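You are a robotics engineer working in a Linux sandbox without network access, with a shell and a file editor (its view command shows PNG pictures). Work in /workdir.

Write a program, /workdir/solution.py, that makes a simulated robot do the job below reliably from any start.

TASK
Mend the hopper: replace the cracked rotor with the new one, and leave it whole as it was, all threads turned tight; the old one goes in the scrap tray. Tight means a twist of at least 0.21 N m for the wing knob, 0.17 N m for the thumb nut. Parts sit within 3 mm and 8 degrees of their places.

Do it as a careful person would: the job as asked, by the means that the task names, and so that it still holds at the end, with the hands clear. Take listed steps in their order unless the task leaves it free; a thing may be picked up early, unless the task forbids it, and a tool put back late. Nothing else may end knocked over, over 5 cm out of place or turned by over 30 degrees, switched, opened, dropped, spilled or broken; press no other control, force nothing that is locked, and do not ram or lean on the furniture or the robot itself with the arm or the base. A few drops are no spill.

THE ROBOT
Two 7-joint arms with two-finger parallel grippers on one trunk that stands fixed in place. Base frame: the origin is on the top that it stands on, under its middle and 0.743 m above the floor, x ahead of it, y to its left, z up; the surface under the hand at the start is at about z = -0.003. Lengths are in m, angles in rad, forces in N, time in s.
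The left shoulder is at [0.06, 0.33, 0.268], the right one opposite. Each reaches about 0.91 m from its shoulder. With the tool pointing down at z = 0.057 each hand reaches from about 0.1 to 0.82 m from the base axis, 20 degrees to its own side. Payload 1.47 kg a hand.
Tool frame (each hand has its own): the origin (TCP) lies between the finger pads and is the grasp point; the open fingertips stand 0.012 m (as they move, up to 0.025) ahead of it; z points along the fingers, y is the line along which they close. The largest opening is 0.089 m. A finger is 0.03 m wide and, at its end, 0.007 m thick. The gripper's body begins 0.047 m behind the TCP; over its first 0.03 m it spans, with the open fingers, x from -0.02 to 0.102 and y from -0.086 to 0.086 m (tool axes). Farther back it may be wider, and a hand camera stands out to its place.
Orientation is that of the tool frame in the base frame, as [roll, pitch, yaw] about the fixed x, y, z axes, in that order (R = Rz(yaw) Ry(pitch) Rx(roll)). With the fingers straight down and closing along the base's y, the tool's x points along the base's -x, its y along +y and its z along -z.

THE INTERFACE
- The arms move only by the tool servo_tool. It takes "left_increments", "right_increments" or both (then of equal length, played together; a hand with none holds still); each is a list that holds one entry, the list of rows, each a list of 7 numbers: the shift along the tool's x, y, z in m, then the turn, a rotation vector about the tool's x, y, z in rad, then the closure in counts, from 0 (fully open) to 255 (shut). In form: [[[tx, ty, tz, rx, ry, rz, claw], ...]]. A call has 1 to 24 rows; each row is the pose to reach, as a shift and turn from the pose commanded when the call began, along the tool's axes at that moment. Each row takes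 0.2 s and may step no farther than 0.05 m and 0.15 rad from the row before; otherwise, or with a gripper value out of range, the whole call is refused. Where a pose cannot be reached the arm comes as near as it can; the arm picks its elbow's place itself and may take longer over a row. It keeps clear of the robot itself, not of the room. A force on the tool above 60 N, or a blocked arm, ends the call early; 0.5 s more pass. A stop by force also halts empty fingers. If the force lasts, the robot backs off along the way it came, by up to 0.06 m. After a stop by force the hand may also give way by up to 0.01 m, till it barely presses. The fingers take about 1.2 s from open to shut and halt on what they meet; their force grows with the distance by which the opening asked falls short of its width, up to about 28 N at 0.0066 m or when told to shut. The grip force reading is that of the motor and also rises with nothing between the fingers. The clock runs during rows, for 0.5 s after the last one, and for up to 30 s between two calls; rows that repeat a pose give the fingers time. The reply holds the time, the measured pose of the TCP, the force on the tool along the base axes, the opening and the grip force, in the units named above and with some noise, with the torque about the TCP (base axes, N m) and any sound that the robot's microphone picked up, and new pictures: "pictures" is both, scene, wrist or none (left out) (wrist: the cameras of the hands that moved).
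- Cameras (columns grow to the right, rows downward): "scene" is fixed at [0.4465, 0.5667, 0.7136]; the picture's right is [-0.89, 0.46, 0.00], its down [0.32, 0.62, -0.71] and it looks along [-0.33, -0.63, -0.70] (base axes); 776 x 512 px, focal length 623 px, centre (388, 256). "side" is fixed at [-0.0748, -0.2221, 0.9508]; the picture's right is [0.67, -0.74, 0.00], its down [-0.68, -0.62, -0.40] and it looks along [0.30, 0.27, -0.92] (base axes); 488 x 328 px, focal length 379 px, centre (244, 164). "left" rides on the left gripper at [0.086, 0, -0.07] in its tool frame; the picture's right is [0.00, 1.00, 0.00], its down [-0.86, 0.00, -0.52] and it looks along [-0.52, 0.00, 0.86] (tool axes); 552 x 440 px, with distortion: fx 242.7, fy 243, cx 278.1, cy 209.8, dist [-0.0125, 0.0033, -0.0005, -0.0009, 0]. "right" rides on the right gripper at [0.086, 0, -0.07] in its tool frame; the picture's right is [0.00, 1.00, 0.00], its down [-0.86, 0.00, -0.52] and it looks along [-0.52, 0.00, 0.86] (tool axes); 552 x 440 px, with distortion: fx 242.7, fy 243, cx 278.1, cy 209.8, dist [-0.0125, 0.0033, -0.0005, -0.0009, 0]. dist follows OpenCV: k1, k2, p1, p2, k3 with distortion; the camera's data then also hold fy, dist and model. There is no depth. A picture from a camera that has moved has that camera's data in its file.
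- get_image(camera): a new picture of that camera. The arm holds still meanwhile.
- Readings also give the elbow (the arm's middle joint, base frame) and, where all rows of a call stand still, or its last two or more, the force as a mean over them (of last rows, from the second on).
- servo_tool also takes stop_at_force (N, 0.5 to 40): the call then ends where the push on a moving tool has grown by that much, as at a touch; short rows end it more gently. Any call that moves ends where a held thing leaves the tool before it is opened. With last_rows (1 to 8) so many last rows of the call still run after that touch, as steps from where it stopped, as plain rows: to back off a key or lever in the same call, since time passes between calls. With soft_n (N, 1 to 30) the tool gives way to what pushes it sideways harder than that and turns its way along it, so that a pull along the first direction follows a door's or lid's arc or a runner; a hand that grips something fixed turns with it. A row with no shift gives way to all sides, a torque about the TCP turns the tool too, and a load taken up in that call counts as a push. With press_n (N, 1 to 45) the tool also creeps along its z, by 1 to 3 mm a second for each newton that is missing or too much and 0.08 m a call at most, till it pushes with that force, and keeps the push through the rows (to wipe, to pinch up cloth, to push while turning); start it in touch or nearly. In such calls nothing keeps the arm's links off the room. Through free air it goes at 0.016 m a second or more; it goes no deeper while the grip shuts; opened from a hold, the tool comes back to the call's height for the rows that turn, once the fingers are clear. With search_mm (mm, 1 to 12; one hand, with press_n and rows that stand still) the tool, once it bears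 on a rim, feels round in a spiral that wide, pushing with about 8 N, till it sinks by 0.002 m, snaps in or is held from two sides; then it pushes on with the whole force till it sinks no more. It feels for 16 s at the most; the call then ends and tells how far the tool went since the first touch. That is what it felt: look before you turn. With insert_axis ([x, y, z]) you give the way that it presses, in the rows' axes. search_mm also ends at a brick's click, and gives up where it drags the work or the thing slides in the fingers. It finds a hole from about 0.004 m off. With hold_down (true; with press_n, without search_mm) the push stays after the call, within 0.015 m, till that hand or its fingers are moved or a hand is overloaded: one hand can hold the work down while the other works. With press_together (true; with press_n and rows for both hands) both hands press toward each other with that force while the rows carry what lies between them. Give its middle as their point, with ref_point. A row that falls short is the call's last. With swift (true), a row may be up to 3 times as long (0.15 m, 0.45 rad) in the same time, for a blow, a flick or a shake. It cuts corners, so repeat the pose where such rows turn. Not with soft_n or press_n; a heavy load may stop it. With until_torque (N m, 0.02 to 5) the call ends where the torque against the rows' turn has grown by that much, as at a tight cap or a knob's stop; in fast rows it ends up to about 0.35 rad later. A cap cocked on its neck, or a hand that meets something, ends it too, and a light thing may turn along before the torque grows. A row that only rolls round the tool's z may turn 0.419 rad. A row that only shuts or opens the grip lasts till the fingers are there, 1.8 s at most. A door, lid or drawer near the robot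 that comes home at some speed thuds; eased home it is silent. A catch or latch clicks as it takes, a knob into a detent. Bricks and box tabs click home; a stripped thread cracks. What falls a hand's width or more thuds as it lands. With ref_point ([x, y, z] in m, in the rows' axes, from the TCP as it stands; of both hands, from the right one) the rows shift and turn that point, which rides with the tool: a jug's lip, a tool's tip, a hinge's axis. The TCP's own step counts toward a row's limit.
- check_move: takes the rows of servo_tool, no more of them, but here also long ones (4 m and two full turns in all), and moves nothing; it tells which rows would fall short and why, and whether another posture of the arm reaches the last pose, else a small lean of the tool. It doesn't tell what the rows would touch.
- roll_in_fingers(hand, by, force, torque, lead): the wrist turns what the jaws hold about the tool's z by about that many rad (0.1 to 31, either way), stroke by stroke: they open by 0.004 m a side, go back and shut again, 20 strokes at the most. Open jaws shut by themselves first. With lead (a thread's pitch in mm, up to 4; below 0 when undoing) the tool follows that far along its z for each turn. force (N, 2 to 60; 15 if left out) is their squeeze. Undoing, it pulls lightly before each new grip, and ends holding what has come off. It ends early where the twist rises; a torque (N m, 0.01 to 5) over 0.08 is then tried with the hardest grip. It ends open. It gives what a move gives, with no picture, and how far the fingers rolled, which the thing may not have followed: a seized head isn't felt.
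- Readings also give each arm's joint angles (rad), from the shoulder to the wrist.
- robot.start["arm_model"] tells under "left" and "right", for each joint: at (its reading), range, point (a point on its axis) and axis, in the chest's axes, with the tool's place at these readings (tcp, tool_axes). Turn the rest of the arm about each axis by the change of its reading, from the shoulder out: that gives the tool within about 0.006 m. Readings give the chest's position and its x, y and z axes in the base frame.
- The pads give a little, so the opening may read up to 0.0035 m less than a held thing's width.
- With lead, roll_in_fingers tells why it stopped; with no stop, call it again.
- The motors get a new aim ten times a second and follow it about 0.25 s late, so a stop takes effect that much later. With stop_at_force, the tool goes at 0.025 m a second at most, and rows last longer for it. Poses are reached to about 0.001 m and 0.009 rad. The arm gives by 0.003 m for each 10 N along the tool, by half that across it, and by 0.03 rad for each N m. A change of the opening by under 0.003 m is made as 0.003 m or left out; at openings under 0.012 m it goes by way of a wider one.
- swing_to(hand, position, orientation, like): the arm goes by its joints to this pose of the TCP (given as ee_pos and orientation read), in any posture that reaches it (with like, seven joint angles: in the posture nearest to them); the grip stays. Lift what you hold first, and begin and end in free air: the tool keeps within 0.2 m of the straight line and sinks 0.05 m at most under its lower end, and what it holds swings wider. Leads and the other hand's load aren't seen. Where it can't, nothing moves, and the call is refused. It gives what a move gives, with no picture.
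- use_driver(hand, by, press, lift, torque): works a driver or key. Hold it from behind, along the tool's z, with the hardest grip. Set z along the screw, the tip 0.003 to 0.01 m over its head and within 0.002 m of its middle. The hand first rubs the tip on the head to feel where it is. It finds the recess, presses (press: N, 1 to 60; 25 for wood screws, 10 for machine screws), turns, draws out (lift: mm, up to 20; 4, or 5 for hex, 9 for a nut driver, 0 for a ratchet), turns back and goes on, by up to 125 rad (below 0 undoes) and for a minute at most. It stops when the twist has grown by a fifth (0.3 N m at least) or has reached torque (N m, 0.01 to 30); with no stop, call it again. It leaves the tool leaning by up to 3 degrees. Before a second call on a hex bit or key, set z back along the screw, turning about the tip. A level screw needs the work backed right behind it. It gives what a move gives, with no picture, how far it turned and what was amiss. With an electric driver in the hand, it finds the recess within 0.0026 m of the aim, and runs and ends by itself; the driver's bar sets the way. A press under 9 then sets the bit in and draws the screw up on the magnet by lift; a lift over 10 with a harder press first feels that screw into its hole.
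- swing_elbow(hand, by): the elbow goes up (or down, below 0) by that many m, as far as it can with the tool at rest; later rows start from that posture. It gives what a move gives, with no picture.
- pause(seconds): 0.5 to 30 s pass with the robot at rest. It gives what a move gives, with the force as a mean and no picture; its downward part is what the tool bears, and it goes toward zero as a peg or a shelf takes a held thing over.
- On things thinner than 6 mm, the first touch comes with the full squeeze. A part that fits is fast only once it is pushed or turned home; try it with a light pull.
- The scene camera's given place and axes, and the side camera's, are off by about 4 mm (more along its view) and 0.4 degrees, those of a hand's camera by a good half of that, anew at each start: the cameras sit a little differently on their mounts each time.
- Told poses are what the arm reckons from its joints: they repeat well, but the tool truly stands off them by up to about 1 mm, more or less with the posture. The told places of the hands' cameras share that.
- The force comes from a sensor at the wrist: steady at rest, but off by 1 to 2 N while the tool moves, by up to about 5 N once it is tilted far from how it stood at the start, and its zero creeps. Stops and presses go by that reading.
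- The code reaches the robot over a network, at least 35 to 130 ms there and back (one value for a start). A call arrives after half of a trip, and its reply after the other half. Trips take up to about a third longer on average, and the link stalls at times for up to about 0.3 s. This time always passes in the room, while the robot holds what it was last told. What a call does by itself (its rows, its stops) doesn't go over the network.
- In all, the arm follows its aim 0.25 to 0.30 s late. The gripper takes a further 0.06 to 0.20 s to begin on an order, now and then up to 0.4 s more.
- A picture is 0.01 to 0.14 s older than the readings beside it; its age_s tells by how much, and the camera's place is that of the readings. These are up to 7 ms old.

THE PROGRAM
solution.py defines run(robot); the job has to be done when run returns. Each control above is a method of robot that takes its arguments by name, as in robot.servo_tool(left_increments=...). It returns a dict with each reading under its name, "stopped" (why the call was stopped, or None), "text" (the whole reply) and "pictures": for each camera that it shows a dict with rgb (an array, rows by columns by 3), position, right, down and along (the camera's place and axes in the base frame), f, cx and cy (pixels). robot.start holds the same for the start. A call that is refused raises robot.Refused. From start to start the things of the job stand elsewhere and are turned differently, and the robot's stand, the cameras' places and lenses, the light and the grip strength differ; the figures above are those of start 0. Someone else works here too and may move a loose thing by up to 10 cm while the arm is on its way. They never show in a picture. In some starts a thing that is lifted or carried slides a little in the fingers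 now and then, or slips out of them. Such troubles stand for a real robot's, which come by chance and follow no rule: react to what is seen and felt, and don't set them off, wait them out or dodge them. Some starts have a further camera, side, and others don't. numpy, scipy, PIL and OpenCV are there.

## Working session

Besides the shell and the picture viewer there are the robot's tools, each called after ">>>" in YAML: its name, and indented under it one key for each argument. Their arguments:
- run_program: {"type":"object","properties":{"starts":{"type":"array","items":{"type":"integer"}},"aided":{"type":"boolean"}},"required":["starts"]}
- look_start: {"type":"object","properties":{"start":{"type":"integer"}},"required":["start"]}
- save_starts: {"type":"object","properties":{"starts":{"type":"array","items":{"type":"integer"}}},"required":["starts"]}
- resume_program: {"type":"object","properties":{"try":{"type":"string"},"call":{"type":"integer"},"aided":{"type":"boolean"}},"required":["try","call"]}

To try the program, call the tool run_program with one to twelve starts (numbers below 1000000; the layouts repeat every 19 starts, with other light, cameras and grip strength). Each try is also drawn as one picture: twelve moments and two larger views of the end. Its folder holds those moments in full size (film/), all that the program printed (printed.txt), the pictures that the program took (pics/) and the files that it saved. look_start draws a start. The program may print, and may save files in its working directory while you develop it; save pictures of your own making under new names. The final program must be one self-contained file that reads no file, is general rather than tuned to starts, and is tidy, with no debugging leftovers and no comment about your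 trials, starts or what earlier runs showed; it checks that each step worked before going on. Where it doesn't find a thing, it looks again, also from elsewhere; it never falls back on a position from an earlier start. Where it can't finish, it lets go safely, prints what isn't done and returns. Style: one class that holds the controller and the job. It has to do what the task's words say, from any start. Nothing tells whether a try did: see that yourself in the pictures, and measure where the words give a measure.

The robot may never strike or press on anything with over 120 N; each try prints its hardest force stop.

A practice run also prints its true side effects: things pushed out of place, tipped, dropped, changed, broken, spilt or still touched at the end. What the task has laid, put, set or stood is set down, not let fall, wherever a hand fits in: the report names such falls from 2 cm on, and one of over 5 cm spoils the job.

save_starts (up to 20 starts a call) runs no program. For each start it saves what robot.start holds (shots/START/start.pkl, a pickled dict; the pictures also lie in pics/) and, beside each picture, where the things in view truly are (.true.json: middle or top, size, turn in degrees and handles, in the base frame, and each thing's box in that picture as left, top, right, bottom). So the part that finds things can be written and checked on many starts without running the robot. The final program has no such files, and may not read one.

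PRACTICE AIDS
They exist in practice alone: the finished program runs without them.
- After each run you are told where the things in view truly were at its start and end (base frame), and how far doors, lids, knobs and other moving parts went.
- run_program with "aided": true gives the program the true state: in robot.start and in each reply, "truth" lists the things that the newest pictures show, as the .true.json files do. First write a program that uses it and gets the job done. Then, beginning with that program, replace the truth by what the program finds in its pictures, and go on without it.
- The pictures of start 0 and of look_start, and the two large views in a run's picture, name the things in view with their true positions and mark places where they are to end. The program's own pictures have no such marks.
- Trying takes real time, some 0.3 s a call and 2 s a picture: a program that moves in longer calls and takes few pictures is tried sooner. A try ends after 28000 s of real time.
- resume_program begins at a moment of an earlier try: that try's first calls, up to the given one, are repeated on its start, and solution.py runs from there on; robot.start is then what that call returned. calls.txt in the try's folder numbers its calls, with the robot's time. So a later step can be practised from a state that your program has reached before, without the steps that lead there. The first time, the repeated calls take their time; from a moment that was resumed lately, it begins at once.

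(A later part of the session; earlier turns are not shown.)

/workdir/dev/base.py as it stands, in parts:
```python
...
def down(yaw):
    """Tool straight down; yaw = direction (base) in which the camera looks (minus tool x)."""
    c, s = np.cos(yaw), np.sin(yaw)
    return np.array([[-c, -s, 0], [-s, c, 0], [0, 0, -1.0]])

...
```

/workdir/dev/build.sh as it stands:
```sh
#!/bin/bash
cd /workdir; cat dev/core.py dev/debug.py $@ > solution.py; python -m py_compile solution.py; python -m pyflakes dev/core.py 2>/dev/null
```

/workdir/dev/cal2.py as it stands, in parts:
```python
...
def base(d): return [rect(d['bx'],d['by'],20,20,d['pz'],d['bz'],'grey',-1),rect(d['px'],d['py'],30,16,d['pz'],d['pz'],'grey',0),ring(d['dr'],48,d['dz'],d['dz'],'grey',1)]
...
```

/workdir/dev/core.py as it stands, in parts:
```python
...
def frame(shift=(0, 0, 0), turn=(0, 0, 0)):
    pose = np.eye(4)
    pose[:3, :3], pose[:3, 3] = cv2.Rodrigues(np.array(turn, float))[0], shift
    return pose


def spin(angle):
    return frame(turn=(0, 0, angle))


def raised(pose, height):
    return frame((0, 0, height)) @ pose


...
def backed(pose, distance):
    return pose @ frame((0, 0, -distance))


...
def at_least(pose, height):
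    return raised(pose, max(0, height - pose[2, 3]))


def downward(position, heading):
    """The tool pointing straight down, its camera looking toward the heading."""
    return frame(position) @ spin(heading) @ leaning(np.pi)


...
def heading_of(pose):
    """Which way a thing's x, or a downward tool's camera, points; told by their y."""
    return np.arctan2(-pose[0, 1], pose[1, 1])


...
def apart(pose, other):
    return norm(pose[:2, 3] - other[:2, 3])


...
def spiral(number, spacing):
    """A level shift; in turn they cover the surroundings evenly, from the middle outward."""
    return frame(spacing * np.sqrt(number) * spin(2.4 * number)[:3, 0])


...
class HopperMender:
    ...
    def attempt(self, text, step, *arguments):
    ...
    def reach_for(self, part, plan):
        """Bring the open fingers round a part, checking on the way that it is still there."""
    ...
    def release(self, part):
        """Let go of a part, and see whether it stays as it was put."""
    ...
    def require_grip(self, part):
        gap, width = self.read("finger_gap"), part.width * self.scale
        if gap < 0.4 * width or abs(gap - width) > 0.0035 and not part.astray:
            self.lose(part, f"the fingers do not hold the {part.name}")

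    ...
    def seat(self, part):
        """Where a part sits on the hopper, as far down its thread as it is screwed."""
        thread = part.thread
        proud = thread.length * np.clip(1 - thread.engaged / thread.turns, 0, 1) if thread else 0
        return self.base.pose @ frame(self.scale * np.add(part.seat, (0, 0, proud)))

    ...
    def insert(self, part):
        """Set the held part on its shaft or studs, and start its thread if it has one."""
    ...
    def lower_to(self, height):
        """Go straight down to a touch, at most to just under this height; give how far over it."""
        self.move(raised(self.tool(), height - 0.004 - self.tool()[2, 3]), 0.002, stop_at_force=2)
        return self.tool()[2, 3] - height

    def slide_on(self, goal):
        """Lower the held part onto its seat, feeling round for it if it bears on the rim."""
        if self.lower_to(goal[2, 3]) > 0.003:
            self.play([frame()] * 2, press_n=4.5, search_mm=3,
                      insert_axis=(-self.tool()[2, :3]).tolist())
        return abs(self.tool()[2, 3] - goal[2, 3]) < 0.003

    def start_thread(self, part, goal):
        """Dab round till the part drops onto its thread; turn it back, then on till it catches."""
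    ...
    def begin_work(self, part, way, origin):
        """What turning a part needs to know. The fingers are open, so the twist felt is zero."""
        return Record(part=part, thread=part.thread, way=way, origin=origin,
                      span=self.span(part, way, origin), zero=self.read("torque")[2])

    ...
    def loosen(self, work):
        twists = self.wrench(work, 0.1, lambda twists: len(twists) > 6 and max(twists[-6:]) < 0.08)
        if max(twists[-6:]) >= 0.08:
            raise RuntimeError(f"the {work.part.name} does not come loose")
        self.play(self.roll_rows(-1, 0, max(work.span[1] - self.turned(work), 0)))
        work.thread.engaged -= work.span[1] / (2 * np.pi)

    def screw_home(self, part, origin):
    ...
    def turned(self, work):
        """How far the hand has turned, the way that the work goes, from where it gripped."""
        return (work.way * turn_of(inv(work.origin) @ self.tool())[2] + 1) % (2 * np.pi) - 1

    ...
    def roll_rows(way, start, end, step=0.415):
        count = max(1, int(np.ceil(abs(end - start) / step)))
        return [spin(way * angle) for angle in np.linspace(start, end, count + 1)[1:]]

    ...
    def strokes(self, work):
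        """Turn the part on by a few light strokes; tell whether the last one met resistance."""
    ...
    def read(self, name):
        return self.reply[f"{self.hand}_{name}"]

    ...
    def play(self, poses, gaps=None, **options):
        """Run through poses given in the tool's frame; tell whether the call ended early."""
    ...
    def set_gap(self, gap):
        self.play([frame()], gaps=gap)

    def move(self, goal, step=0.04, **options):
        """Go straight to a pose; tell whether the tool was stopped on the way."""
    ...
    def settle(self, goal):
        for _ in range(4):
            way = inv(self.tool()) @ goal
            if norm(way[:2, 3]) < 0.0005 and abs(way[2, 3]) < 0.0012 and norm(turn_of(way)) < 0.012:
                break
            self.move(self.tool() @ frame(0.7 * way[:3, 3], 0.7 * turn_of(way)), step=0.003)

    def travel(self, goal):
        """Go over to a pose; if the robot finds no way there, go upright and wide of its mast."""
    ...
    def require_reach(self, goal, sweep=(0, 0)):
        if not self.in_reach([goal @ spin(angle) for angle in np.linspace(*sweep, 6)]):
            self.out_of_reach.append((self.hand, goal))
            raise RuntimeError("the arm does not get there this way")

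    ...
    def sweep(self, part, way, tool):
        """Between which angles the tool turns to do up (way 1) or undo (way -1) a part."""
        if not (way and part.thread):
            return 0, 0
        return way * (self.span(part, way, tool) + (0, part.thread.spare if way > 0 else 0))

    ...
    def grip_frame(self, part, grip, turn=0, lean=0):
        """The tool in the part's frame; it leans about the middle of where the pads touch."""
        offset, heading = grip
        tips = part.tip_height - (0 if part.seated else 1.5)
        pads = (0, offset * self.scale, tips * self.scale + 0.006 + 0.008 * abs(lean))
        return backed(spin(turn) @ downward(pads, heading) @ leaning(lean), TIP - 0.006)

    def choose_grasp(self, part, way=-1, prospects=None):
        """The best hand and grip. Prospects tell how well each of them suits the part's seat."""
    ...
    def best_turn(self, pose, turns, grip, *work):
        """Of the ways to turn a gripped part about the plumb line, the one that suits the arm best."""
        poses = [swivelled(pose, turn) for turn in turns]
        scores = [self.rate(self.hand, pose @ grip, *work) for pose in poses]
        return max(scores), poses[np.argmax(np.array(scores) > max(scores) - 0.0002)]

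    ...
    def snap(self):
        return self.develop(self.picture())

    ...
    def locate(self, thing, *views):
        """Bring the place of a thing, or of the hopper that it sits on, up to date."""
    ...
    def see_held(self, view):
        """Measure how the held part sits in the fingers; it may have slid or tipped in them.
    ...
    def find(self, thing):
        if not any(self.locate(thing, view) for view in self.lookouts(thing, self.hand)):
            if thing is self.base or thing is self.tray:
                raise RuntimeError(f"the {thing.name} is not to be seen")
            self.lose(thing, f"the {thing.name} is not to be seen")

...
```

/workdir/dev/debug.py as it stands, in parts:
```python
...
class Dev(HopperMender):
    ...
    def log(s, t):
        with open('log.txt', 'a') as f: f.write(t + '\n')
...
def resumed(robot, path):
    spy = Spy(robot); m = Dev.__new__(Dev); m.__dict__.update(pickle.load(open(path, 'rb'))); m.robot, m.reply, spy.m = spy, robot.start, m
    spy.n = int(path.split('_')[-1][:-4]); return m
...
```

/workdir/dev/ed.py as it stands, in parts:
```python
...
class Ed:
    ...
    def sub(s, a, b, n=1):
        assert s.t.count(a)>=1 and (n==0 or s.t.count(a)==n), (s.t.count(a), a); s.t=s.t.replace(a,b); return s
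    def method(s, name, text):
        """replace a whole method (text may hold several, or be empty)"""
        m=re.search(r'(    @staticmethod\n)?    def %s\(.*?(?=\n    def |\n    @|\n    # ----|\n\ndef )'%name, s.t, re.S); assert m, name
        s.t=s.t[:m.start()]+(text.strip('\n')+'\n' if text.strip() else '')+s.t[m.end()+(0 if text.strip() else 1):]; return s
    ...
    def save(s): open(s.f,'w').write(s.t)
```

>>> resume_program:
  try: "032_start116"
  call: 361
  aided: true

```text
start 116: the program ran to its end; ended at 1592 s after 553 calls; force stops 0; side effects: none; picture: runs/033_start116/film.png
truly, at the start (base frame, m): hopper base middle [0.221, 0.111, 0.031], turned -47.0 degrees; rotor middle [0.263, 0.337, 0.002], turned -115.0 degrees; hopper bowl middle [0.221, 0.111, 0.075], turned -47.0 degrees; wing knob middle [0.221, 0.111, 0.073], turned -47.0 degrees; thumb nut middle [0.157, 0.18, 0.051], turned -47.0 degrees; thumb nut middle [0.286, 0.042, 0.051], turned -47.0 degrees; cracked rotor middle [0.221, 0.111, 0.051], turned -47.0 degrees; scrap tray top [0.313, -0.144, -0.005], turned -84.0 degrees; leaflet middle [0.557, 0.119, 0.118], turned -95.0 degrees; oil can middle [0.571, 0.679, 0.088], turned -64.0 degrees; scrap tray middle [0.313, -0.144, 0.002], turned -84.0 degrees
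truly, at the end (base frame, m): hopper base middle [0.204, 0.196, 0.031], turned 177.0 degrees; rotor middle [0.204, 0.196, 0.051], turned 56.0 degrees; hopper bowl middle [0.204, 0.196, 0.075], turned 177.0 degrees; wing knob middle [0.204, 0.196, 0.073], turned -166.0 degrees; thumb nut middle [0.299, 0.19, 0.051], turned -44.0 degrees; thumb nut middle [0.11, 0.202, 0.051], turned 135.0 degrees; cracked rotor middle [0.312, -0.143, 0.006], turned 6.0 degrees; scrap tray top [0.313, -0.144, -0.005], turned -84.0 degrees; leaflet middle [0.557, 0.119, 0.118], turned -95.0 degrees; scrap tray middle [0.313, -0.144, 0.002], turned -84.0 degrees
```

```bash
cd /workdir && cat > dev/tj.sh <<'EOF'
# tj.sh RUN : log with truth joined on the line
awk '/^      T /{sub(/^ +T /,"");printf " | %s",$0;next}{printf "\n%s",$0}' /workdir/runs/$1/log.txt | sed -E 's/ q[-0-9.]+\/[-0-9.]+//; s/ [0-9]+s / /; s/ l \[[-0-9.]+,[-0-9.]+,/ z/; s/ +/ /g; s/the torque grew by the amount asked/tq/; s/ t0\.0//g'
EOF
bash dev/tj.sh 033_start116 | sed -n 28,92p | cut -c1-140
```

```text
 #390 settle z18.4] y-0 F[0.0,0.0,0.2] Tz0.01 g38.4/0.1 
 #391 set_gap z18.4] y-0 F[-0.1,0.3,0.5] Tz0.01 g20.4/27.8 
 #392 take z49.5] y-0 F[0.0,0.0,0.1] Tz0.02 g20.4/27.6 
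 #393 swing z141.1] y-0 F[-0.1,0.2,0.1] Tz0.01 g20.4/28.1 
 #394 swing z140.5] y-135 F[-0.2,0.2,0.1] Tz0.0 g20.4/28.2 
 v40 held wing knob err [-0.5,-0.6,-0.5] 0.2d tilt 0/0 slid [-0.8, -0.4, -0.0]/5
 v40 locate hopper err [-0.4,-0.0,-0.2] 0.5d tilt 0/0 moved 0.2 q[0.84]
 #398 insert z119.3] y-128 F[-0.2,0.2,0.4] Tz0.02 g20.4/27.6 
 #399 insert z101.8] y-128 F[-0.4,0.0,0.3] Tz0.01 g20.4/28.0 | [220.0, 111.0, 31.0] y-45 t0 [220.0, 111.0, 84.0] y-135 t0
 #400 lower_to z96.4] y-128 F[-0.3,0.3,0.1] Tz0.02 g20.4/28.0 SR 4: force | [220.0, 112.0, 31.0] y-45 t0 [220.0, 112.0, 79.0] y-135 t0
 lower 0.1
 #401 start_thread z96.2] y-180 F[-0.1,0.1,0.0] Tz0.03 g20.4/27.7 | [220.0, 111.0, 31.0] y-45 t0 [220.0, 111.0, 79.0] y173 t0
 #402 pulls z96.2] y-180 F[0.8,-1.1,-2.6] Tz-0.01 g20.4/28.1 | [220.0, 111.0, 31.0] y-45 t0 [220.0, 111.0, 79.0] y174 t0
 #403 pulls z96.2] y-180 F[-0.2,0.3,0.0] Tz-0.01 g20.4/28.1 | [220.0, 111.0, 31.0] y-45 t0 [220.0, 111.0, 79.0] y174 t0
 #404 set_gap z96.2] y-180 F[-0.1,-0.1,0.1] Tz-0.01 g20.4/28.1 | [220.0, 111.0, 31.0] y-45 t0 [220.0, 111.0, 79.0] y174 t0
 #405 screw_home z95.9] y52 F[-0.2,0.4,0.6] Tz0.04 g20.4/27.4 | [220.0, 111.0, 31.0] y-45 t0 [220.0, 111.0, 79.0] y45 t0
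 #406 set_gap z95.8] y52 F[-0.3,-0.1,0.5] Tz0.01 g51.2/0.0 | [220.0, 111.0, 31.0] y-45 t0 [220.0, 111.0, 79.0] y45 t0
 #407 settle z95.9] y52 F[-0.2,0.1,0.4] Tz0.02 g51.2/0.1 | [220.0, 111.0, 31.0] y-45 t0 [220.0, 111.0, 79.0] y45 t0
 #408 settle z95.9] y52 F[-0.1,0.0,0.4] Tz0.02 g51.2/0.1 | [220.0, 111.0, 31.0] y-45 t0 [220.0, 111.0, 79.0] y45 t0
 #409 settle z95.8] y52 F[0.0,0.0,0.5] Tz0.02 g51.2/0.1 | [220.0, 111.0, 31.0] y-45 t0 [220.0, 111.0, 79.0] y45 t0
 #410 settle z96.0] y52 F[0.3,-0.1,0.6] Tz0.02 g51.2/0.1 | [220.0, 111.0, 31.0] y-45 t0 [220.0, 111.0, 79.0] y45 t0
 #411 regrip z97.2] y-128 F[-0.6,0.4,0.4] Tz0.01 g20.4/15.9 | [221.0, 111.0, 31.0] y-45 t0 [221.0, 111.0, 79.0] y45 t0
 #412 strokes z96.8] y52 F[-0.5,0.5,0.2] Tz-0.03 g20.4/28.0 | [219.0, 110.0, 31.0] y-45 t0 [219.0, 110.0, 78.0] y-135 t0
 #413 regrip z98.6] y-128 F[-1.1,1.2,3.4] Tz0.02 g20.4/16.2 | [219.0, 110.0, 31.0] y-45 t0 [219.0, 110.0, 78.0] y-135 t0
 #414 strokes z98.1] y52 F[-0.1,0.3,0.6] Tz-0.01 g20.0/28.3 | [220.0, 111.0, 31.0] y-46 t0 [220.0, 111.0, 78.0] y45 t0
 #415 regrip z95.4] y-128 F[0.2,0.2,0.4] Tz0.03 g20.0/16.6 | [220.0, 111.0, 31.0] y-46 t0 [220.0, 111.0, 78.0] y45 t0
 #416 strokes z95.1] y52 F[-0.1,0.0,-1.8] Tz0.0 g20.0/28.2 | [219.0, 111.0, 31.0] y-46 t0 [219.0, 111.0, 77.0] y-135 t0
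 #417 regrip z97.8] y-128 F[-1.0,1.2,3.2] Tz0.02 g20.0/16.2 | [220.0, 110.0, 31.0] y-46 t0 [220.0, 110.0, 77.0] y-135 t0
 #418 strokes z97.5] y52 F[0.9,-1.1,1.3] Tz0.0 g20.0/27.8 | [220.0, 111.0, 31.0] y-47 t0 [220.0, 111.0, 77.0] y44 t0
 #419 regrip z95.0] y-128 F[0.0,0.2,0.4] Tz0.02 g20.0/16.4 | [220.0, 111.0, 31.0] y-47 t0 [220.0, 111.0, 77.0] y44 t0
 #420 strokes z94.6] y52 F[0.5,0.6,0.5] Tz0.01 g20.0/28.0 | [220.0, 110.0, 31.0] y-47 t0 [220.0, 110.0, 76.0] y-136 t0
 #421 regrip z95.4] y-128 F[-0.3,-0.1,0.8] Tz0.03 g20.0/16.2 | [220.0, 110.0, 31.0] y-47 t0 [220.0, 110.0, 76.0] y-136 t0
 #422 strokes z95.0] y52 F[-0.6,0.1,0.1] Tz-0.02 g20.0/28.3 | [220.0, 111.0, 31.0] y-48 t0 [220.0, 111.0, 76.0] y44 t0
 #423 regrip z96.6] y-128 F[-0.8,1.0,2.8] Tz0.02 g20.0/16.7 | [220.0, 111.0, 31.0] y-48 t0 [220.0, 111.0, 76.0] y44 t0
 #424 strokes z95.9] y52 F[-0.4,2.1,3.3] Tz0.04 g20.0/28.5 | [220.0, 110.0, 31.0] y-48 t0 [220.0, 110.0, 75.0] y-136 t0
 #425 regrip z93.0] y-128 F[0.0,-0.3,0.6] Tz0.02 g20.0/16.1 | [220.0, 110.0, 31.0] y-48 t0 [220.0, 110.0, 75.0] y-136 t0
 #426 strokes z92.6] y52 F[0.0,0.1,-0.6] Tz0.01 g20.0/27.5 | [220.0, 111.0, 31.0] y-49 t0 [220.0, 111.0, 75.0] y44 t0
 #427 regrip z95.7] y-128 F[-0.4,0.6,3.1] Tz0.04 g20.0/16.0 | [220.0, 111.0, 31.0] y-49 t0 [220.0, 111.0, 75.0] y44 t0
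 #428 strokes z95.3] y52 F[0.2,0.4,0.6] Tz-0.01 g20.0/28.4 | [220.0, 110.0, 31.0] y-49 t0 [220.0, 110.0, 74.0] y-136 t0
 #429 regrip z92.5] y-128 F[-0.2,0.2,0.3] Tz0.02 g20.0/15.8 | [220.0, 110.0, 31.0] y-49 t0 [220.0, 110.0, 74.0] y-136 t0
 #430 strokes z92.1] y52 F[-0.3,0.2,-1.5] Tz0.0 g20.0/27.9 | [220.0, 111.0, 31.0] y-51 t0 [220.0, 111.0, 74.0] y43 t0
 #431 regrip z94.9] y-128 F[-0.8,1.2,3.2] Tz0.02 g20.0/15.8 | [221.0, 111.0, 31.0] y-51 t0 [221.0, 111.0, 74.0] y43 t0
 #432 strokes z94.5] y52 F[-0.9,2.0,3.5] Tz0.05 g20.0/27.8 | [220.0, 110.0, 31.0] y-51 t0 [220.0, 110.0, 73.0] y-137 t0
 #433 regrip z91.5] y-128 F[0.1,0.0,0.2] Tz0.02 g20.0/16.4 | [220.0, 110.0, 31.0] y-51 t0 [220.0, 110.0, 73.0] y-137 t0
 #434 strokes z91.0] y51 F[-0.1,0.3,0.2] Tz-0.01 g20.0/28.4 | [220.0, 111.0, 31.0] y-51 t0 [220.0, 111.0, 73.0] y43 t0
 #435 regrip z93.5] y-128 F[-1.0,1.2,3.0] Tz-0.01 g20.0/16.4 | [220.0, 111.0, 31.0] y-51 t0 [220.0, 111.0, 73.0] y42 t0
 #436 strokes z93.3] y173 F[0.3,0.1,0.5] Tz-0.14 g20.0/28.4 SR 6: tq | [220.0, 111.0, 31.0] y-51 t0 [220.0, 111.0, 73.0] y-16 t0
 #437 set_gap z93.3] y173 F[0.1,0.2,0.4] Tz-0.13 g20.0/27.8 | [220.0, 111.0, 31.0] y-51 t0 [220.0, 111.0, 73.0] y-16 t0
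 #438 wrench z93.3] y172 F[0.0,-0.2,0.7] Tz0.17 g20.0/27.8 | [220.0, 111.0, 31.0] y-51 t0 [220.0, 111.0, 73.0] y-17 t0
 #439 wrench z93.3] y171 F[-0.2,-0.2,0.7] Tz0.18 g20.0/28.1 | [220.0, 111.0, 31.0] y-51 t0 [220.0, 111.0, 73.0] y-19 t0
 #440 wrench z93.3] y170 F[-0.2,-0.1,0.4] Tz0.21 g20.0/28.3 | [220.0, 111.0, 31.0] y-51 t0 [220.0, 111.0, 73.0] y-20 t0
 #441 wrench z93.3] y168 F[0.0,-0.1,0.5] Tz0.22 g20.0/27.7 | [220.0, 111.0, 31.0] y-51 t0 [220.0, 111.0, 73.0] y-21 t0
 #442 wrench z93.3] y167 F[-0.2,0.0,0.4] Tz0.24 g20.0/28.1 | [220.0, 111.0, 31.0] y-51 t0 [220.0, 111.0, 73.0] y-23 t0
 #443 wrench z93.3] y165 F[-0.3,-0.1,0.6] Tz0.24 g20.0/27.9 | [220.0, 111.0, 31.0] y-51 t0 [220.0, 111.0, 73.0] y-24 t0
 #444 wrench z93.3] y164 F[0.0,-0.3,0.6] Tz0.25 g20.0/27.8 | [220.0, 111.0, 31.0] y-51 t0 [220.0, 111.0, 73.0] y-26 t0
 #445 wrench z93.3] y162 F[-0.3,-0.1,0.4] Tz0.27 g20.0/27.7 | [220.0, 111.0, 31.0] y-52 t0 [220.0, 111.0, 73.0] y-27 t0
 #446 wrench z93.3] y161 F[-0.2,-0.2,0.4] Tz0.3 g20.0/27.7 | [220.0, 111.0, 31.0] y-52 t0 [220.0, 111.0, 73.0] y-28 t0
 #447 wrench z93.3] y159 F[-0.2,0.0,0.3] Tz0.27 g20.0/27.5 | [220.0, 111.0, 31.0] y-52 t0 [220.0, 111.0, 73.0] y-30 t0
 #448 wrench z93.3] y158 F[0.0,-0.1,0.4] Tz0.27 g20.0/27.6 | [220.0, 111.0, 31.0] y-52 t0 [220.0, 111.0, 73.0] y-31 t0
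 #449 wrench z93.3] y157 F[-0.1,0.0,0.5] Tz0.28 g20.0/28.0 | [220.0, 111.0, 31.0] y-53 t0 [220.0, 111.0, 73.0] y-32 t0
 #450 wrench z93.3] y155 F[-0.1,0.2,0.5] Tz0.27 g20.0/28.0 | [220.0, 111.0, 31.0] y-53 t0 [220.0, 111.0, 73.0] y-34 t0
 #451 wrench z93.3] y154 F[-0.1,0.0,0.1] Tz0.28 g20.0/28.5 | [220.0, 111.0, 31.0] y-54 t0 [220.0, 111.0, 73.0] y-36 t0
 #452 wrench z93.3] y152 F[0.2,-0.2,0.3] Tz0.29 g20.0/27.7 | [220.0, 111.0, 31.0] y-54 t0 [220.0, 111.0, 73.0] y-37 t0
 twists 15 16 19 20 22 22 23 25 28 25 25 26 25 26 27
 #453 set_gap z93.2] y152 F[0.0,0.0,0.2] Tz0.01 g38.0/0.1 | [220.0, 111.0, 31.0] y-54 t0 [220.0, 111.0, 73.0] y-37 t0
```

```bash
cd /workdir && bash dev/tj.sh 033_start116 | sed -n '112,$p' | grep "|" | sed -E 's/\.0,/,/g; s/\.0\]/]/g; s/, /,/g; s/ g[0-9.]+\/[0-9.]+//' | awk -F'|' '{split($2,a," "); k=a[1] a[2] a[3]; if(k!=p){ if(prev!="") print prev; print; prev=""} else prev=$0; p=k}' | cut -c1-125 | head -70
```

```text
 #503 insert z99.7] y126 F[0.1,0.1,0.2] Tz0.02 | [220,111,31] y-54 t0 [276,34,80] y-178 t0
 #515 lower_to z76.8] y126 F[0.5,-0.9,-2.1] Tz0.0 SR 5: force | [220,111,31] y-54 t0 [276,34,57] y-178 t0
 #516 start_thread z76.5] y103 F[-0.1,0.6,0.3] Tz0.0 | [200,91,31] y-37 t0 [276,35,57] y159 t0
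 #520 screw_home z76.5] y103 F[0,0.2,0.5] Tz0.0 | [200,91,31] y-37 t0 [276,35,57] y159 t0
 #521 set_gap z76.6] y102 F[0.4,-0.1,0.5] Tz0.02 | [199,91,31] y-37 t0 [275,35,57] y158 t0
 #533 regrip z75.7] y150 F[0.1,-0.3,0.7] Tz0.02 | [199,91,31] y-37 t0 [275,34,55] y-165 t0
 #534 strokes z75.6] y103 F[-1,-0.8,0.7] Tz0.0 | [200,91,31] y-37 t0 [276,35,55] y148 t0
 #535 regrip z76.2] y150 F[-0.1,-0.1,0.6] Tz0.01 | [199,91,31] y-37 t0 [275,35,55] y24 t0
 #540 strokes z74.7] y103 F[-0.4,-0.1,0.6] Tz0.01 | [199,91,31] y-37 t0 [275,34,54] y66 t0
 #541 regrip z74.8] y150 F[0,-0.1,0.6] Tz0.02 | [200,91,31] y-37 t0 [276,35,53] y-33 t0
 #548 strokes z74.2] y103 F[-0.5,0.9,3.2] Tz0.02 | [200,91,31] y-37 t0 [276,35,52] y128 t0
 #549 regrip z71.4] y150 F[0.1,-0.2,0.6] Tz0.02 | [199,91,31] y-37 t0 [275,34,52] y-5 t0
 #550 strokes z71.2] y103 F[0.4,-0.3,0.5] Tz0.01 | [200,91,31] y-37 t0 [276,34,52] y-52 t0
 #552 strokes z73] y103 F[0.3,-0.2,0.4] Tz0.0 | [200,91,31] y-37 t0 [275,34,51] y155 t0
 #553 regrip z72] y150 F[0.2,-0.1,0.6] Tz0.01 | [201,90,31] y-37 t0 [277,34,51] y34 t0
 #554 strokes z71.9] y103 F[0.7,-0.1,0.5] Tz0.01 | [201,90,31] y-37 t0 [276,33,51] y-13 t0
 #555 regrip z72] y150 F[0.4,-0.7,0.2] Tz-0.03 | [243,123,31] y-69 t0 [276,35,51] y-111 t0
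 #556 strokes z71.9] y149 F[-0.1,0.6,1.3] Tz-0.15 SR 2: tq | [240,123,31] y-68 t0 [276,35,51] y-108 t0
 #557 set_gap z71.9] y150 F[0.6,0.1,0.4] Tz-0.06 | [240,123,31] y-68 t0 [276,35,51] y-108 t0
 #558 wrench z71.9] y147 F[-0.3,-0.7,0.3] Tz0.16 | [244,124,31] y-70 t0 [276,35,51] y-110 t0
 #559 wrench z72] y143 F[-1.1,0.3,1.7] Tz0.21 | [248,126,31] y-73 t0 [275,35,51] y-114 t0
 #560 wrench z72] y140 F[-2.3,0.5,1.5] Tz0.29 | [253,127,31] y-76 t0 [275,35,51] y-117 t0
 #561 wrench z71.9] y136 F[0,0.7,1] Tz0.07 | [258,128,31] y-80 t0 [275,35,51] y-120 t0
 #562 wrench z71.9] y133 F[-2.4,0.6,3] Tz0.21 | [263,129,31] y-82 t0 [276,35,51] y-123 t0
 #563 wrench z71.9] y129 F[-1.6,-1.4,0.4] Tz0.23 | [268,129,31] y-85 t0 [276,35,51] y-126 t0
 #564 wrench z71.9] y126 F[-0.5,-0.9,0.3] Tz0.23 | [272,130,31] y-88 t0 [275,35,51] y-129 t0
 #565 wrench z71.9] y122 F[-1.1,-0.7,1.4] Tz0.01 | [278,130,31] y-91 t0 [275,35,51] y-133 t0
 #566 wrench z71.7] y119 F[0.3,-1.7,0.3] Tz0.06 | [283,129,31] y-95 t0 [276,35,51] y-136 t0
 #567 wrench z71.7] y116 F[-1.1,-0.3,1.4] Tz0.23 | [287,129,31] y-97 t0 [275,35,51] y-139 t0
 #605 insert z83.4] y-97 F[-0.1,-0.6,0.2] Tz0.02 | [287,129,31] y-97 t0 [299,223,63] y-39 t0
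 #606 lower_to z77.3] y-97 F[-0.4,-0.7,1.1] Tz0.02 SR 5: force | [287,130,31] y-97 t0 [300,224,57] y-39 t0
 #607 start_thread z77.2] y-121 F[0.1,-0.5,0.8] Tz0.02 | [316,130,31] y-80 t0 [299,224,57] y-64 t0
 #612 set_gap z77.2] y-121 F[0,-0.3,0.7] Tz0.03 | [316,130,31] y-80 t0 [299,224,57] y-64 t0
 #613 regrip z77.3] y-74 F[-1.6,1.7,1.7] Tz0.02 | [316,131,31] y-80 t0 [299,224,57] y-162 t0
 #614 strokes z77.2] y-121 F[0,-0.2,0.6] Tz0.01 | [316,130,31] y-80 t0 [299,223,56] y151 t0
 #622 strokes z76.1] y-121 F[-0.3,-0.2,0.6] Tz0.01 | [316,130,31] y-80 t0 [299,224,55] y-96 t0
 #623 regrip z76] y-74 F[-1.4,0.3,3.7] Tz0.02 | [316,131,31] y-80 t0 [299,224,55] y179 t0
 #628 strokes z75.2] y-121 F[-1,-2.1,0.5] Tz0.02 | [316,131,31] y-80 t0 [300,224,54] y168 t0
 #629 regrip z74.1] y-74 F[-0.1,-0.3,0.5] Tz0.02 | [316,132,31] y-80 t0 [299,226,53] y47 t0
 #630 strokes z74] y-121 F[-0.8,0.3,0.8] Tz0.01 | [316,133,31] y-80 t0 [300,226,53] y0 t0
 #631 regrip z74.2] y-74 F[1.2,-2.3,0.4] Tz0.01 | [315,133,31] y-80 t0 [299,226,53] y-124 t0
 #632 strokes z74] y-121 F[-1.4,2.5,1.7] Tz0.0 | [316,133,31] y-80 t0 [301,226,53] y-172 t0
 #633 regrip z73.4] y-74 F[-0.4,0,0.5] Tz0.02 | [315,134,31] y-80 t0 [298,227,52] y78 t0
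 #634 strokes z73.3] y-121 F[-0.5,0.5,0.9] Tz0.01 | [316,133,31] y-81 t0 [301,227,52] y31 t0
 #635 regrip z72.5] y-74 F[0.2,-0.3,0.8] Tz0.01 | [315,133,31] y-80 t0 [298,227,52] y-75 t0
 #636 strokes z72.4] y-121 F[-1.2,2.7,1.5] Tz0.01 | [316,133,31] y-81 t0 [301,227,52] y-122 t0
 #637 regrip z72.5] y-74 F[0.1,-0.1,0.7] Tz0.01 | [315,133,31] y-80 t0 [299,227,52] y150 t0
 #638 strokes z72.2] y-121 F[-0.4,0.5,1.1] Tz0.03 | [316,133,31] y-81 t0 [301,226,52] y103 t0
 #639 regrip z72.9] y-74 F[0.2,0,0.4] Tz0.01 | [315,132,31] y-80 t0 [299,226,51] y-30 t0
 #640 strokes z72.8] y-121 F[-1.9,3,2.7] Tz0.02 | [316,132,31] y-80 t0 [300,225,51] y-77 t0
 #641 regrip z72] y-74 F[-0.2,-0.1,0.5] Tz0.02 | [315,132,31] y-80 t0 [299,225,51] y164 t0
 #642 strokes z71.9] y-121 F[-1.1,2.1,1.3] Tz0.01 | [316,132,31] y-80 t0 [300,225,51] y116 t0
 #643 regrip z72.4] y-74 F[-1.4,0.7,2.5] Tz-0.1 | [253,142,31] y-119 t0 [299,225,51] y21 t0
 #644 strokes z72.4] y-75 F[-2.4,0.9,3.3] Tz-0.25 SR 2: tq | [252,142,31] y-119 t0 [299,225,51] y22 t0
 #645 set_gap z72.4] y-74 F[-2.9,1,2.9] Tz-0.07 | [253,142,31] y-119 t0 [299,225,51] y22 t0
 #646 wrench z72.4] y-77 F[0.6,-0.5,0.4] Tz0.11 | [249,145,31] y-122 t0 [299,225,51] y19 t0
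 #647 wrench z72.3] y-81 F[-0.1,-0.7,1.3] Tz0.34 | [246,147,31] y-125 t0 [299,225,51] y16 t0
 #648 wrench z72.3] y-84 F[1.8,-1,0.5] Tz0.29 | [242,150,31] y-128 t0 [300,225,51] y13 t0
 #649 wrench z72.3] y-88 F[1.6,-0.5,0.5] Tz0.2 | [239,153,31] y-130 t0 [300,225,51] y10 t0
 #650 wrench z72.3] y-91 F[-2.8,0.5,4] Tz0.06 | [235,156,31] y-133 t0 [300,225,51] y7 t0
 #651 wrench z72.3] y-95 F[-2.3,0.5,3.2] Tz0.14 | [231,159,31] y-136 t0 [300,225,51] y4 t0
 #652 wrench z72.2] y-98 F[-1.2,-0.2,1.9] Tz0.19 | [229,162,31] y-139 t0 [300,225,51] y2 t0
 #653 wrench z72.2] y-101 F[0.1,-0.2,0.8] Tz0.31 | [228,163,31] y-139 t0 [300,225,51] y1 t0
 #654 wrench z72.2] y-105 F[-2,-0.2,2.7] Tz0.14 | [225,167,31] y-142 t0 [300,225,51] y-2 t0
 #655 wrench z72.2] y-108 F[-0.5,-0.8,1.3] Tz0.21 | [222,170,31] y-145 t0 [300,225,51] y-5 t0
 #656 wrench z72.2] y-112 F[1,-1.1,0.3] Tz0.17 | [219,175,31] y-148 t0 [299,225,51] y-8 t0
 #657 wrench z72.2] y-115 F[-1.5,-0.7,1.4] Tz0.17 | [217,178,31] y-151 t0 [300,225,51] y-11 t0
 #658 wrench z72.2] y-119 F[2.2,-0.9,0.6] Tz0.21 | [215,183,31] y-154 t0 [300,225,51] y-15 t0
 #659 wrench z72.1] y-122 F[2,-1,0.3] Tz0.19 | [213,188,31] y-157 t0 [300,225,51] y-18 t0
 #660 regrip z72.9] y-74 F[0,-0.2,0.5] Tz0.02 | [209,163,31] y-163 t0 [299,192,51] y-24 t0
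```

```bash
cd /workdir && for d in runs/032_start*; do echo "${d##*start}: $(grep twists $d/log.txt | sed 's/ twists //' | tr '\n' '|' | cut -c1-330)"; done
```

```text
112: -3 -1 2 2 1 -0 1|2 1 1 1 -0 1 -2|21 18 15 26 28 21 14 7 4 3 4 4 2|17 17 19 21 21 23 25 24 20 22 20 20 17 17 16 16 13 13 13 12 14 14 21 26 28 25 26 25 28 40|18 11 2 16 24 34|11 11 23 17 28 32 30|
113: 3 1 -1 1 -0 1 3|-1 -0 -0 -1 -0 -0 -0|22 16 14 29 35 30 22 14 6 6 5 6 5 5|10 14 14 17 15 15 14 15 16 13 14 19 20 22 23 25 26 27 29 32 32 35|17 23 27 32 35|28 40|
114: 10 2 -2 2 2 1 1|3 -1 3 3 3 2 2|12 9 8 23 23 17 13 6 3 1 2 1 3|13 12 15 14 18 20 19 22 23 24 21 23 22 25 61|25 19 25 13 18 13 10 1 11 16 28 20 18 15 11 25|23 20 28 18 16 18 12 11 4 14 23 25|
115: -3 3 -0 2 1 2 2|4 -0 -1 2 1 1 2|27 23 23 28 37 28 23 11 5 5 5 5 5 6|18 21 22 25 26 27 30 30 27 29 25|30 36|23 14 13 35|
116: 3 -2 -0 1 1 -1 -1|4 2 -1 -0 1 -1 -1|25 23 17 11 4 4 3 3 3 2|19 21 20 22 26 26 26 27 28 25 25 25|14 22 7 19 12 5 12 23 16 17 25 7 10 17 26|4 5 22 26 17 22 27|
117: 5 2 -0 3 2 -0 -0|4 2 2 2 3 2 -0|15 12 8 5 3 2 2 3 2|14 14 15 14 14 23 40|32 27 28 27|17 19 15 23 22 29 30|
118: -1 -2 -1 -1 -0 -1 -0|3 -2 -1 1 -1 -1 -1|25 21 15 9 1 1 3 1 -0 2|13 12 13 13 19 19 22 22 24 25 27 25 26 27 36|32 38|21 20 25 27 36|
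119: 6 1 1 2 -0 -1 2|-3 -0 1 -0 2 1 -1|24 19 19 26 37 31 24 15 5 2 2 3 3 3|11 13 16 18 19 21 22 20 17 18 18 17 20 19 17 22 21 25 25 26 30 30 31 35|31 33|32 34|
121: -2 1 -1 1 1 2 2|1 -2 -0 -0 1 1 1|21 17 12 7 2 2 3 2 3|14 16 17 18 19 19 21 22 22 21 21 38|35|36|
122: 3 4 1 -0 3 3 2|-3 2 -1 1 2 2 1|31 24 15 11 4 5 4 4 3 4|14 15 17 19 21 22 23 26 28 28 30 31 31 32 30|53|11 15 25 27 31 28|
127: -1 -4 -0 -1 -0 1 -1|5 -1 2 1 -0 -0 1|20 16 10 8 1 1 1 2 2 1|13 14 16 17 18 19 17 21 21 20 20 32 31 39|-2 12 16 25 26 22 17 12 10 16 12 4 9 9 8 8 7 17 27|5 13 24 28 27 25|
128: 8 2 -0 -0 -2 1 -0|5 1 2 2 2 -0 -1|21 18 15 14 26 21 15 9 4 3 2 3 4 2|14 15 17 18 21 20 21 23 23 25 23 26 26 24 21 23 22 21 20 18 18 18 17 16 14 14 16 16 26 45|14 23 23 26 33|9 21 16 19 20 13 12 12 17 28 27 35|
```

```bash
cd /workdir && cp dev/core.py dev/core_032.py && cat dev/ed.py && cat > /tmp/p1.py <<'EOF'
import sys; sys.path.insert(0,'/workdir/dev')
from ed import Ed
e=Ed()
e.method('insert','''    def insert(self, part):
        """Set the held part on its shaft or studs, and start its thread if it has one."""
        lead_in = part.lead_in * self.scale
        for _ in range(3):
            if part.symmetry > 100:
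                self.grip = spin(-heading_of(self.grip)) @ self.grip
            _, pose = self.best_turn(self.seat(part), part.seat_turns, self.grip, part, 1)
            back, ahead = self.sweep(part, 1, pose @ self.grip)
            on_base, expected = inv(self.base.pose) @ pose @ spin(-back), self.base.pose
            self.travel(raised(expected @ on_base @ self.grip, lead_in + 0.04))
            view = self.snap()
            self.see_held(view)
            if part.astray:
                raise RuntimeError(f"the {part.name} has slid in the fingers")
            if not self.locate(self.base, view):
                self.find(self.base)
                continue
            if apart(self.base.pose, expected) > 0.012:
                continue
            goal = self.base.pose @ on_base @ self.grip
            self.require_reach(goal, (0, ahead - back))
            self.move(raised(goal, lead_in + 0.02), stop_at_force=4)
            if not self.move(raised(goal, lead_in + 0.003), stop_at_force=4):
                self.settle(raised(goal, lead_in + 0.003))
            if self.start_thread(part, goal, ahead - back) if part.thread else self.slide_on(goal):
                self.held, part.pose, part.seated = None, self.seat(part), True
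                return goal @ spin(-back)
            self.move(raised(self.tool(), lead_in + 0.03), step=0.01)
        raise RuntimeError(f"the {part.name} does not go on")
''')
e.method('start_thread','''    def start_thread(self, part, goal, room):
        """Dab round till the part drops onto its thread, and turn it on till it catches."""
        lead_in, highest = part.lead_in * self.scale, -1
        for dab in range(20):
            if dab:
                self.move(at_least(self.tool(), goal[2, 3] + lead_in + 0.003))
                self.move(raised(spiral(dab, 0.0006) @ goal, lead_in + 0.003))
            height = self.lower_to(goal[2, 3])
            highest = max(highest, height)
            if not -0.003 < height < lead_in + 0.003:
                break
            if not dab or height < max(lead_in / 2, highest - 0.0015):
                poses = self.roll_rows(1, 0, min(room, 0.9), 0.2)
                self.play([backed(pose, -0.0001 * n) for n, pose in enumerate(poses, 1)])
                if self.is_fast():
                    return True
        return False
''')
e.method('is_fast','''    def push(self):
        """How hard the hand bears down."""
        return self.read("ft_force")[2] - np.median(self.arms[self.hand].weights[-3:])

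    def is_fast(self):
        """Pull lightly at what the fingers hold; then ease off, as the hopper would come along."""
        def pulls(step):
            for _ in range(6):
                self.play([frame((0, 0, step))])
                yield -self.push()

        if not any(pull > 1.7 for pull in pulls(-0.0006)):
            return False
        if not any(pull < 1.2 for pull in pulls(0.0008)):
            raise RuntimeError("the pull on the hand does not ease")
        return True
''')
e.method('begin_work','''    def begin_work(self, part, way, origin):
        """What turning a part needs to know. The fingers are open, so the twist felt is zero."""
        return Record(part=part, thread=part.thread, way=way, origin=origin,
                      span=self.span(part, way, origin), end=way * self.sweep(part, way, origin)[1],
                      zero=self.read("torque")[2])
''')
e.method('loosen','''    def loosen(self, work):
        self.regrip(work, 0)
        twists = self.wrench(work, 0.1, lambda twists: len(twists) > 6 and max(twists[-6:]) < 0.08)
        if min(twists[-3:]) >= 0.08:
            raise RuntimeError(f"the {work.part.name} does not come loose")
        self.stroke(work)
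        work.thread.engaged -= np.ptp(work.span) / (2 * np.pi)
''')
e.method('screw_home','''    def screw_home(self, part, origin):
        thread, work = part.thread, self.begin_work(part, 1, origin)
        self.set_gap(0)
        self.require_grip(part)
        snug = self.stroke(work)
        self.set_gap(thread.opening * self.scale)
        tool = self.tool()
        self.settle(downward((*self.seat(part)[:2, 3], tool[2, 3]), heading_of(tool)))
        work = self.begin_work(part, 1, origin)
        while not snug:
            if thread.engaged > 2 * thread.turns:
                thread.engaged = thread.turns / 2
                raise RuntimeError(f"the {part.name} does not draw tight")
            snug = self.strokes(work)
        thread.engaged = thread.turns
        part.pose = self.seat(part)
        self.tighten(work)

    def tighten(self, work):
        """Turn a snug part on till the twist has been well over its mark several times."""
        thread = work.thread

        def proven(twists):
            twists = np.array(thread.twists + twists)
            return twists[-1] > 0.32 or (twists >= thread.tight + 0.04).sum() >= thread.proofs

        if work.end - self.turned(work) < 0.7:
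            self.regrip(work, 0)
        thread.twists += self.wrench(work, thread.step, proven)
        at_its_best = len(thread.twists) > 36 and max(thread.twists) >= thread.tight + 0.01
        if not (proven([]) or at_its_best):
            raise RuntimeError(f"the {work.part.name} may not be tight yet")
''')
e.method('regrip','''    def too_high(self, work):
        """How far the hand stands over the height at which it should grip the part."""
        grasp = self.seat(work.part) @ self.grip_frame(work.part, work.part.grips[0])
        return self.tool()[2, 3] - grasp[2, 3]

    def regrip(self, work, gap, strokes=0):
        """Open, turn back and grip again at the part's height, after so many quick strokes."""
        advance = frame((0, 0, np.clip(self.too_high(work), -0.002, 0.002) - work.pressed))
        back, ahead = np.array(work.span) - min(self.turned(work), work.span[1] + 0.05)
        opening, rows, at = work.thread.opening * self.scale, [], 0
        for stroke in range(strokes + 1):
            if stroke:
                rows += [(pose, gap) for pose in self.roll_rows(work.way, back, ahead)]
                at = ahead
            poses = [spin(work.way * at)] + self.roll_rows(work.way, at, back)
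            rows += [(pose, opening) for pose in poses] + [(poses[-1], gap)]
        self.play([frame()] + [advance @ pose for pose, _ in rows],
                  gaps=[opening] + [gap for _, gap in rows])
''')
e.method('strokes','''    def strokes(self, work):
        """Turn the part on, by several strokes unless it is about to seat; tell whether it binds."""
        thread = work.thread
        count = 1 if work.way > 0 and thread.engaged > thread.turns - 1.5 else thread.strokes
        self.regrip(work, work.part.width * self.scale - 0.0045, count - 1)
        self.require_grip(work.part)
        thread.engaged += work.way * count * np.ptp(work.span) / (2 * np.pi)
        work.part.pose = self.seat(work.part)
        return self.stroke(work)

    def stroke(self, work):
        """Turn to the end of the span. Doing up, follow the part down, and stop where it binds."""
        angle = max(work.span[1] - self.turned(work), 0)
        if work.way < 0:
            return self.play(self.roll_rows(-1, 0, angle))
        poses = self.roll_rows(1, 0, angle, 0.06 + np.ptp(work.span) / 20)
        return self.play([backed(pose, -0.001) for pose in poses], gaps=0, until_torque=0.1)
''')
e.method('wrench','''    def wrench(self, work, step, enough):
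        """Turn in small steps with the hardest grip; give the twists felt, at rest, on the way.

        The hand bears down, short of scraping with its fingertips, or the hopper would turn along.
        """
        self.play([frame(), frame((0, 0, 0.001))], gaps=0)
        twists = []
        for _ in range(int(np.clip((work.end + 0.03 - self.turned(work)) / step, 1, 60))):
            advance = min(0.0002 * (HOLD_DOWN - self.push()), self.too_high(work) + 0.0015)
            self.play([frame((0, 0, advance), (0, 0, work.way * step))])
            twists.append(work.way * (self.read("torque")[2] - work.zero))
            self.require_grip(work.part)
            if enough(twists):
                break
        return twists
''')
e.sub(' - work.pressed))','))')
e.sub('AMPLE = 0.03','HOLD_DOWN = 6  # the push that keeps the light hopper from turning with a thread\nAMPLE = 0.03')
e.sub('tight=0.17, proofs=4))','tight=0.17, proofs=4, twists=[]))')
e.sub('tight=0.21, proofs=8))','tight=0.21, proofs=8, twists=[]))')
e.sub('part.thread.engaged = 0\n        lift','part.thread.engaged, part.thread.twists = 0, []\n        lift')
e.save()
EOF
python /tmp/p1.py && cat > dev/e19.py <<'EOF'
class Dev(Dev):
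    watch = False
    def note(s, reply):
        super().note(reply)
        if s.watch:
            T = s.robot.r.get_image(camera='scene').get('truth', [])
            b = [t for t in T if t['name'] == 'hopper base']
            k = sorted([t for t in T if t['name'] in ('wing knob', 'thumb nut') and 'centre' in t], key=lambda t: norm(np.array(t['centre'][:2]) - s.tool()[:2, 3]))[:1]
            if b and k: s.log(f"      T {(np.array(b[0]['centre'][:2])*1000).round().astype(int).tolist()} y{b[0]['yaw']:.0f} z{k[0]['centre'][2]*1000:.0f} rel{(k[0]['yaw']-b[0]['yaw'])%360:.0f}")
    def wrench(s, *a):
        s.watch = True; r = super().wrench(*a); s.watch = False; return r
def run(robot):
    m = resumed(robot, STATE)
    for p in (m.knob, *m.nuts): p.thread.twists = []
    for part in (m.knob, m.bowl, *m.nuts)[FROM:]: m.attempt('fit ' + part.name, m.install, part)
    for part in m.nuts:
        m.log('== undo'); w = m.begin_work(part, -1, m.reach_for(part, m.choose_grasp(part))); m.regrip(w, 0); m.wrench(w, 0.06, lambda t: False); m.release(part)
EOF
echo "STATE='/workdir/runs/032_start116/state_361.pkl'; FROM=0" > /tmp/st.py; dev/build.sh dev/e19.py /tmp/st.py
```

```text
import re
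class Ed:
    def __init__(s, f='/workdir/dev/core.py'): s.f=f; s.t=open(f).read()
    def sub(s, a, b, n=1):
        assert s.t.count(a)>=1 and (n==0 or s.t.count(a)==n), (s.t.count(a), a); s.t=s.t.replace(a,b); return s
    def method(s, name, text):
        """replace a whole method (text may hold several, or be empty)"""
        m=re.search(r'(    @staticmethod\n)?    def %s\(.*?(?=\n    def |\n    @|\n    # ----|\n\ndef )'%name, s.t, re.S); assert m, name
        s.t=s.t[:m.start()]+(text.strip('\n')+'\n' if text.strip() else '')+s.t[m.end()+(0 if text.strip() else 1):]; return s
    def func(s, name, text):
        m=re.search(r'^def %s\(.*?(?=\n\n(def |class |# ))'%name, s.t, re.S|re.M); assert m, name
        s.t=s.t[:m.start()]+text.strip('\n')+'\n'+s.t[m.end():]; return s
    def save(s): open(s.f,'w').write(s.t)
```

>>> resume_program:
  try: "032_start116"
  call: 361
  aided: true

```text
start 116: the program ran to its end; ended at 1633 s after 455 calls; force stops 0; side effects: none; picture: runs/034_start116/film.png
truly, at the start (base frame, m): hopper base middle [0.221, 0.111, 0.031], turned -47.0 degrees; rotor middle [0.263, 0.337, 0.002], turned -115.0 degrees; hopper bowl middle [0.221, 0.111, 0.075], turned -47.0 degrees; wing knob middle [0.221, 0.111, 0.073], turned -47.0 degrees; thumb nut middle [0.157, 0.18, 0.051], turned -47.0 degrees; thumb nut middle [0.286, 0.042, 0.051], turned -47.0 degrees; cracked rotor middle [0.221, 0.111, 0.051], turned -47.0 degrees; scrap tray top [0.313, -0.144, -0.005], turned -84.0 degrees; leaflet middle [0.557, 0.119, 0.118], turned -95.0 degrees; oil can middle [0.571, 0.679, 0.088], turned -64.0 degrees; scrap tray middle [0.313, -0.144, 0.002], turned -84.0 degrees
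truly, at the end (base frame, m): hopper base middle [0.217, 0.111, 0.031], turned -49.0 degrees; rotor middle [0.217, 0.111, 0.051], turned -169.0 degrees; hopper bowl middle [0.217, 0.111, 0.075], turned -49.0 degrees; wing knob middle [0.217, 0.111, 0.073], turned -32.0 degrees; thumb nut middle [0.155, 0.183, 0.051], turned 10.0 degrees; thumb nut middle [0.279, 0.04, 0.051], turned -17.0 degrees; cracked rotor middle [0.312, -0.143, 0.006], turned 6.0 degrees; scrap tray top [0.313, -0.144, -0.005], turned -84.0 degrees; scrap tray middle [0.313, -0.144, 0.002], turned -84.0 degrees; leaflet middle [0.557, 0.119, 0.118], turned -95.0 degrees
```

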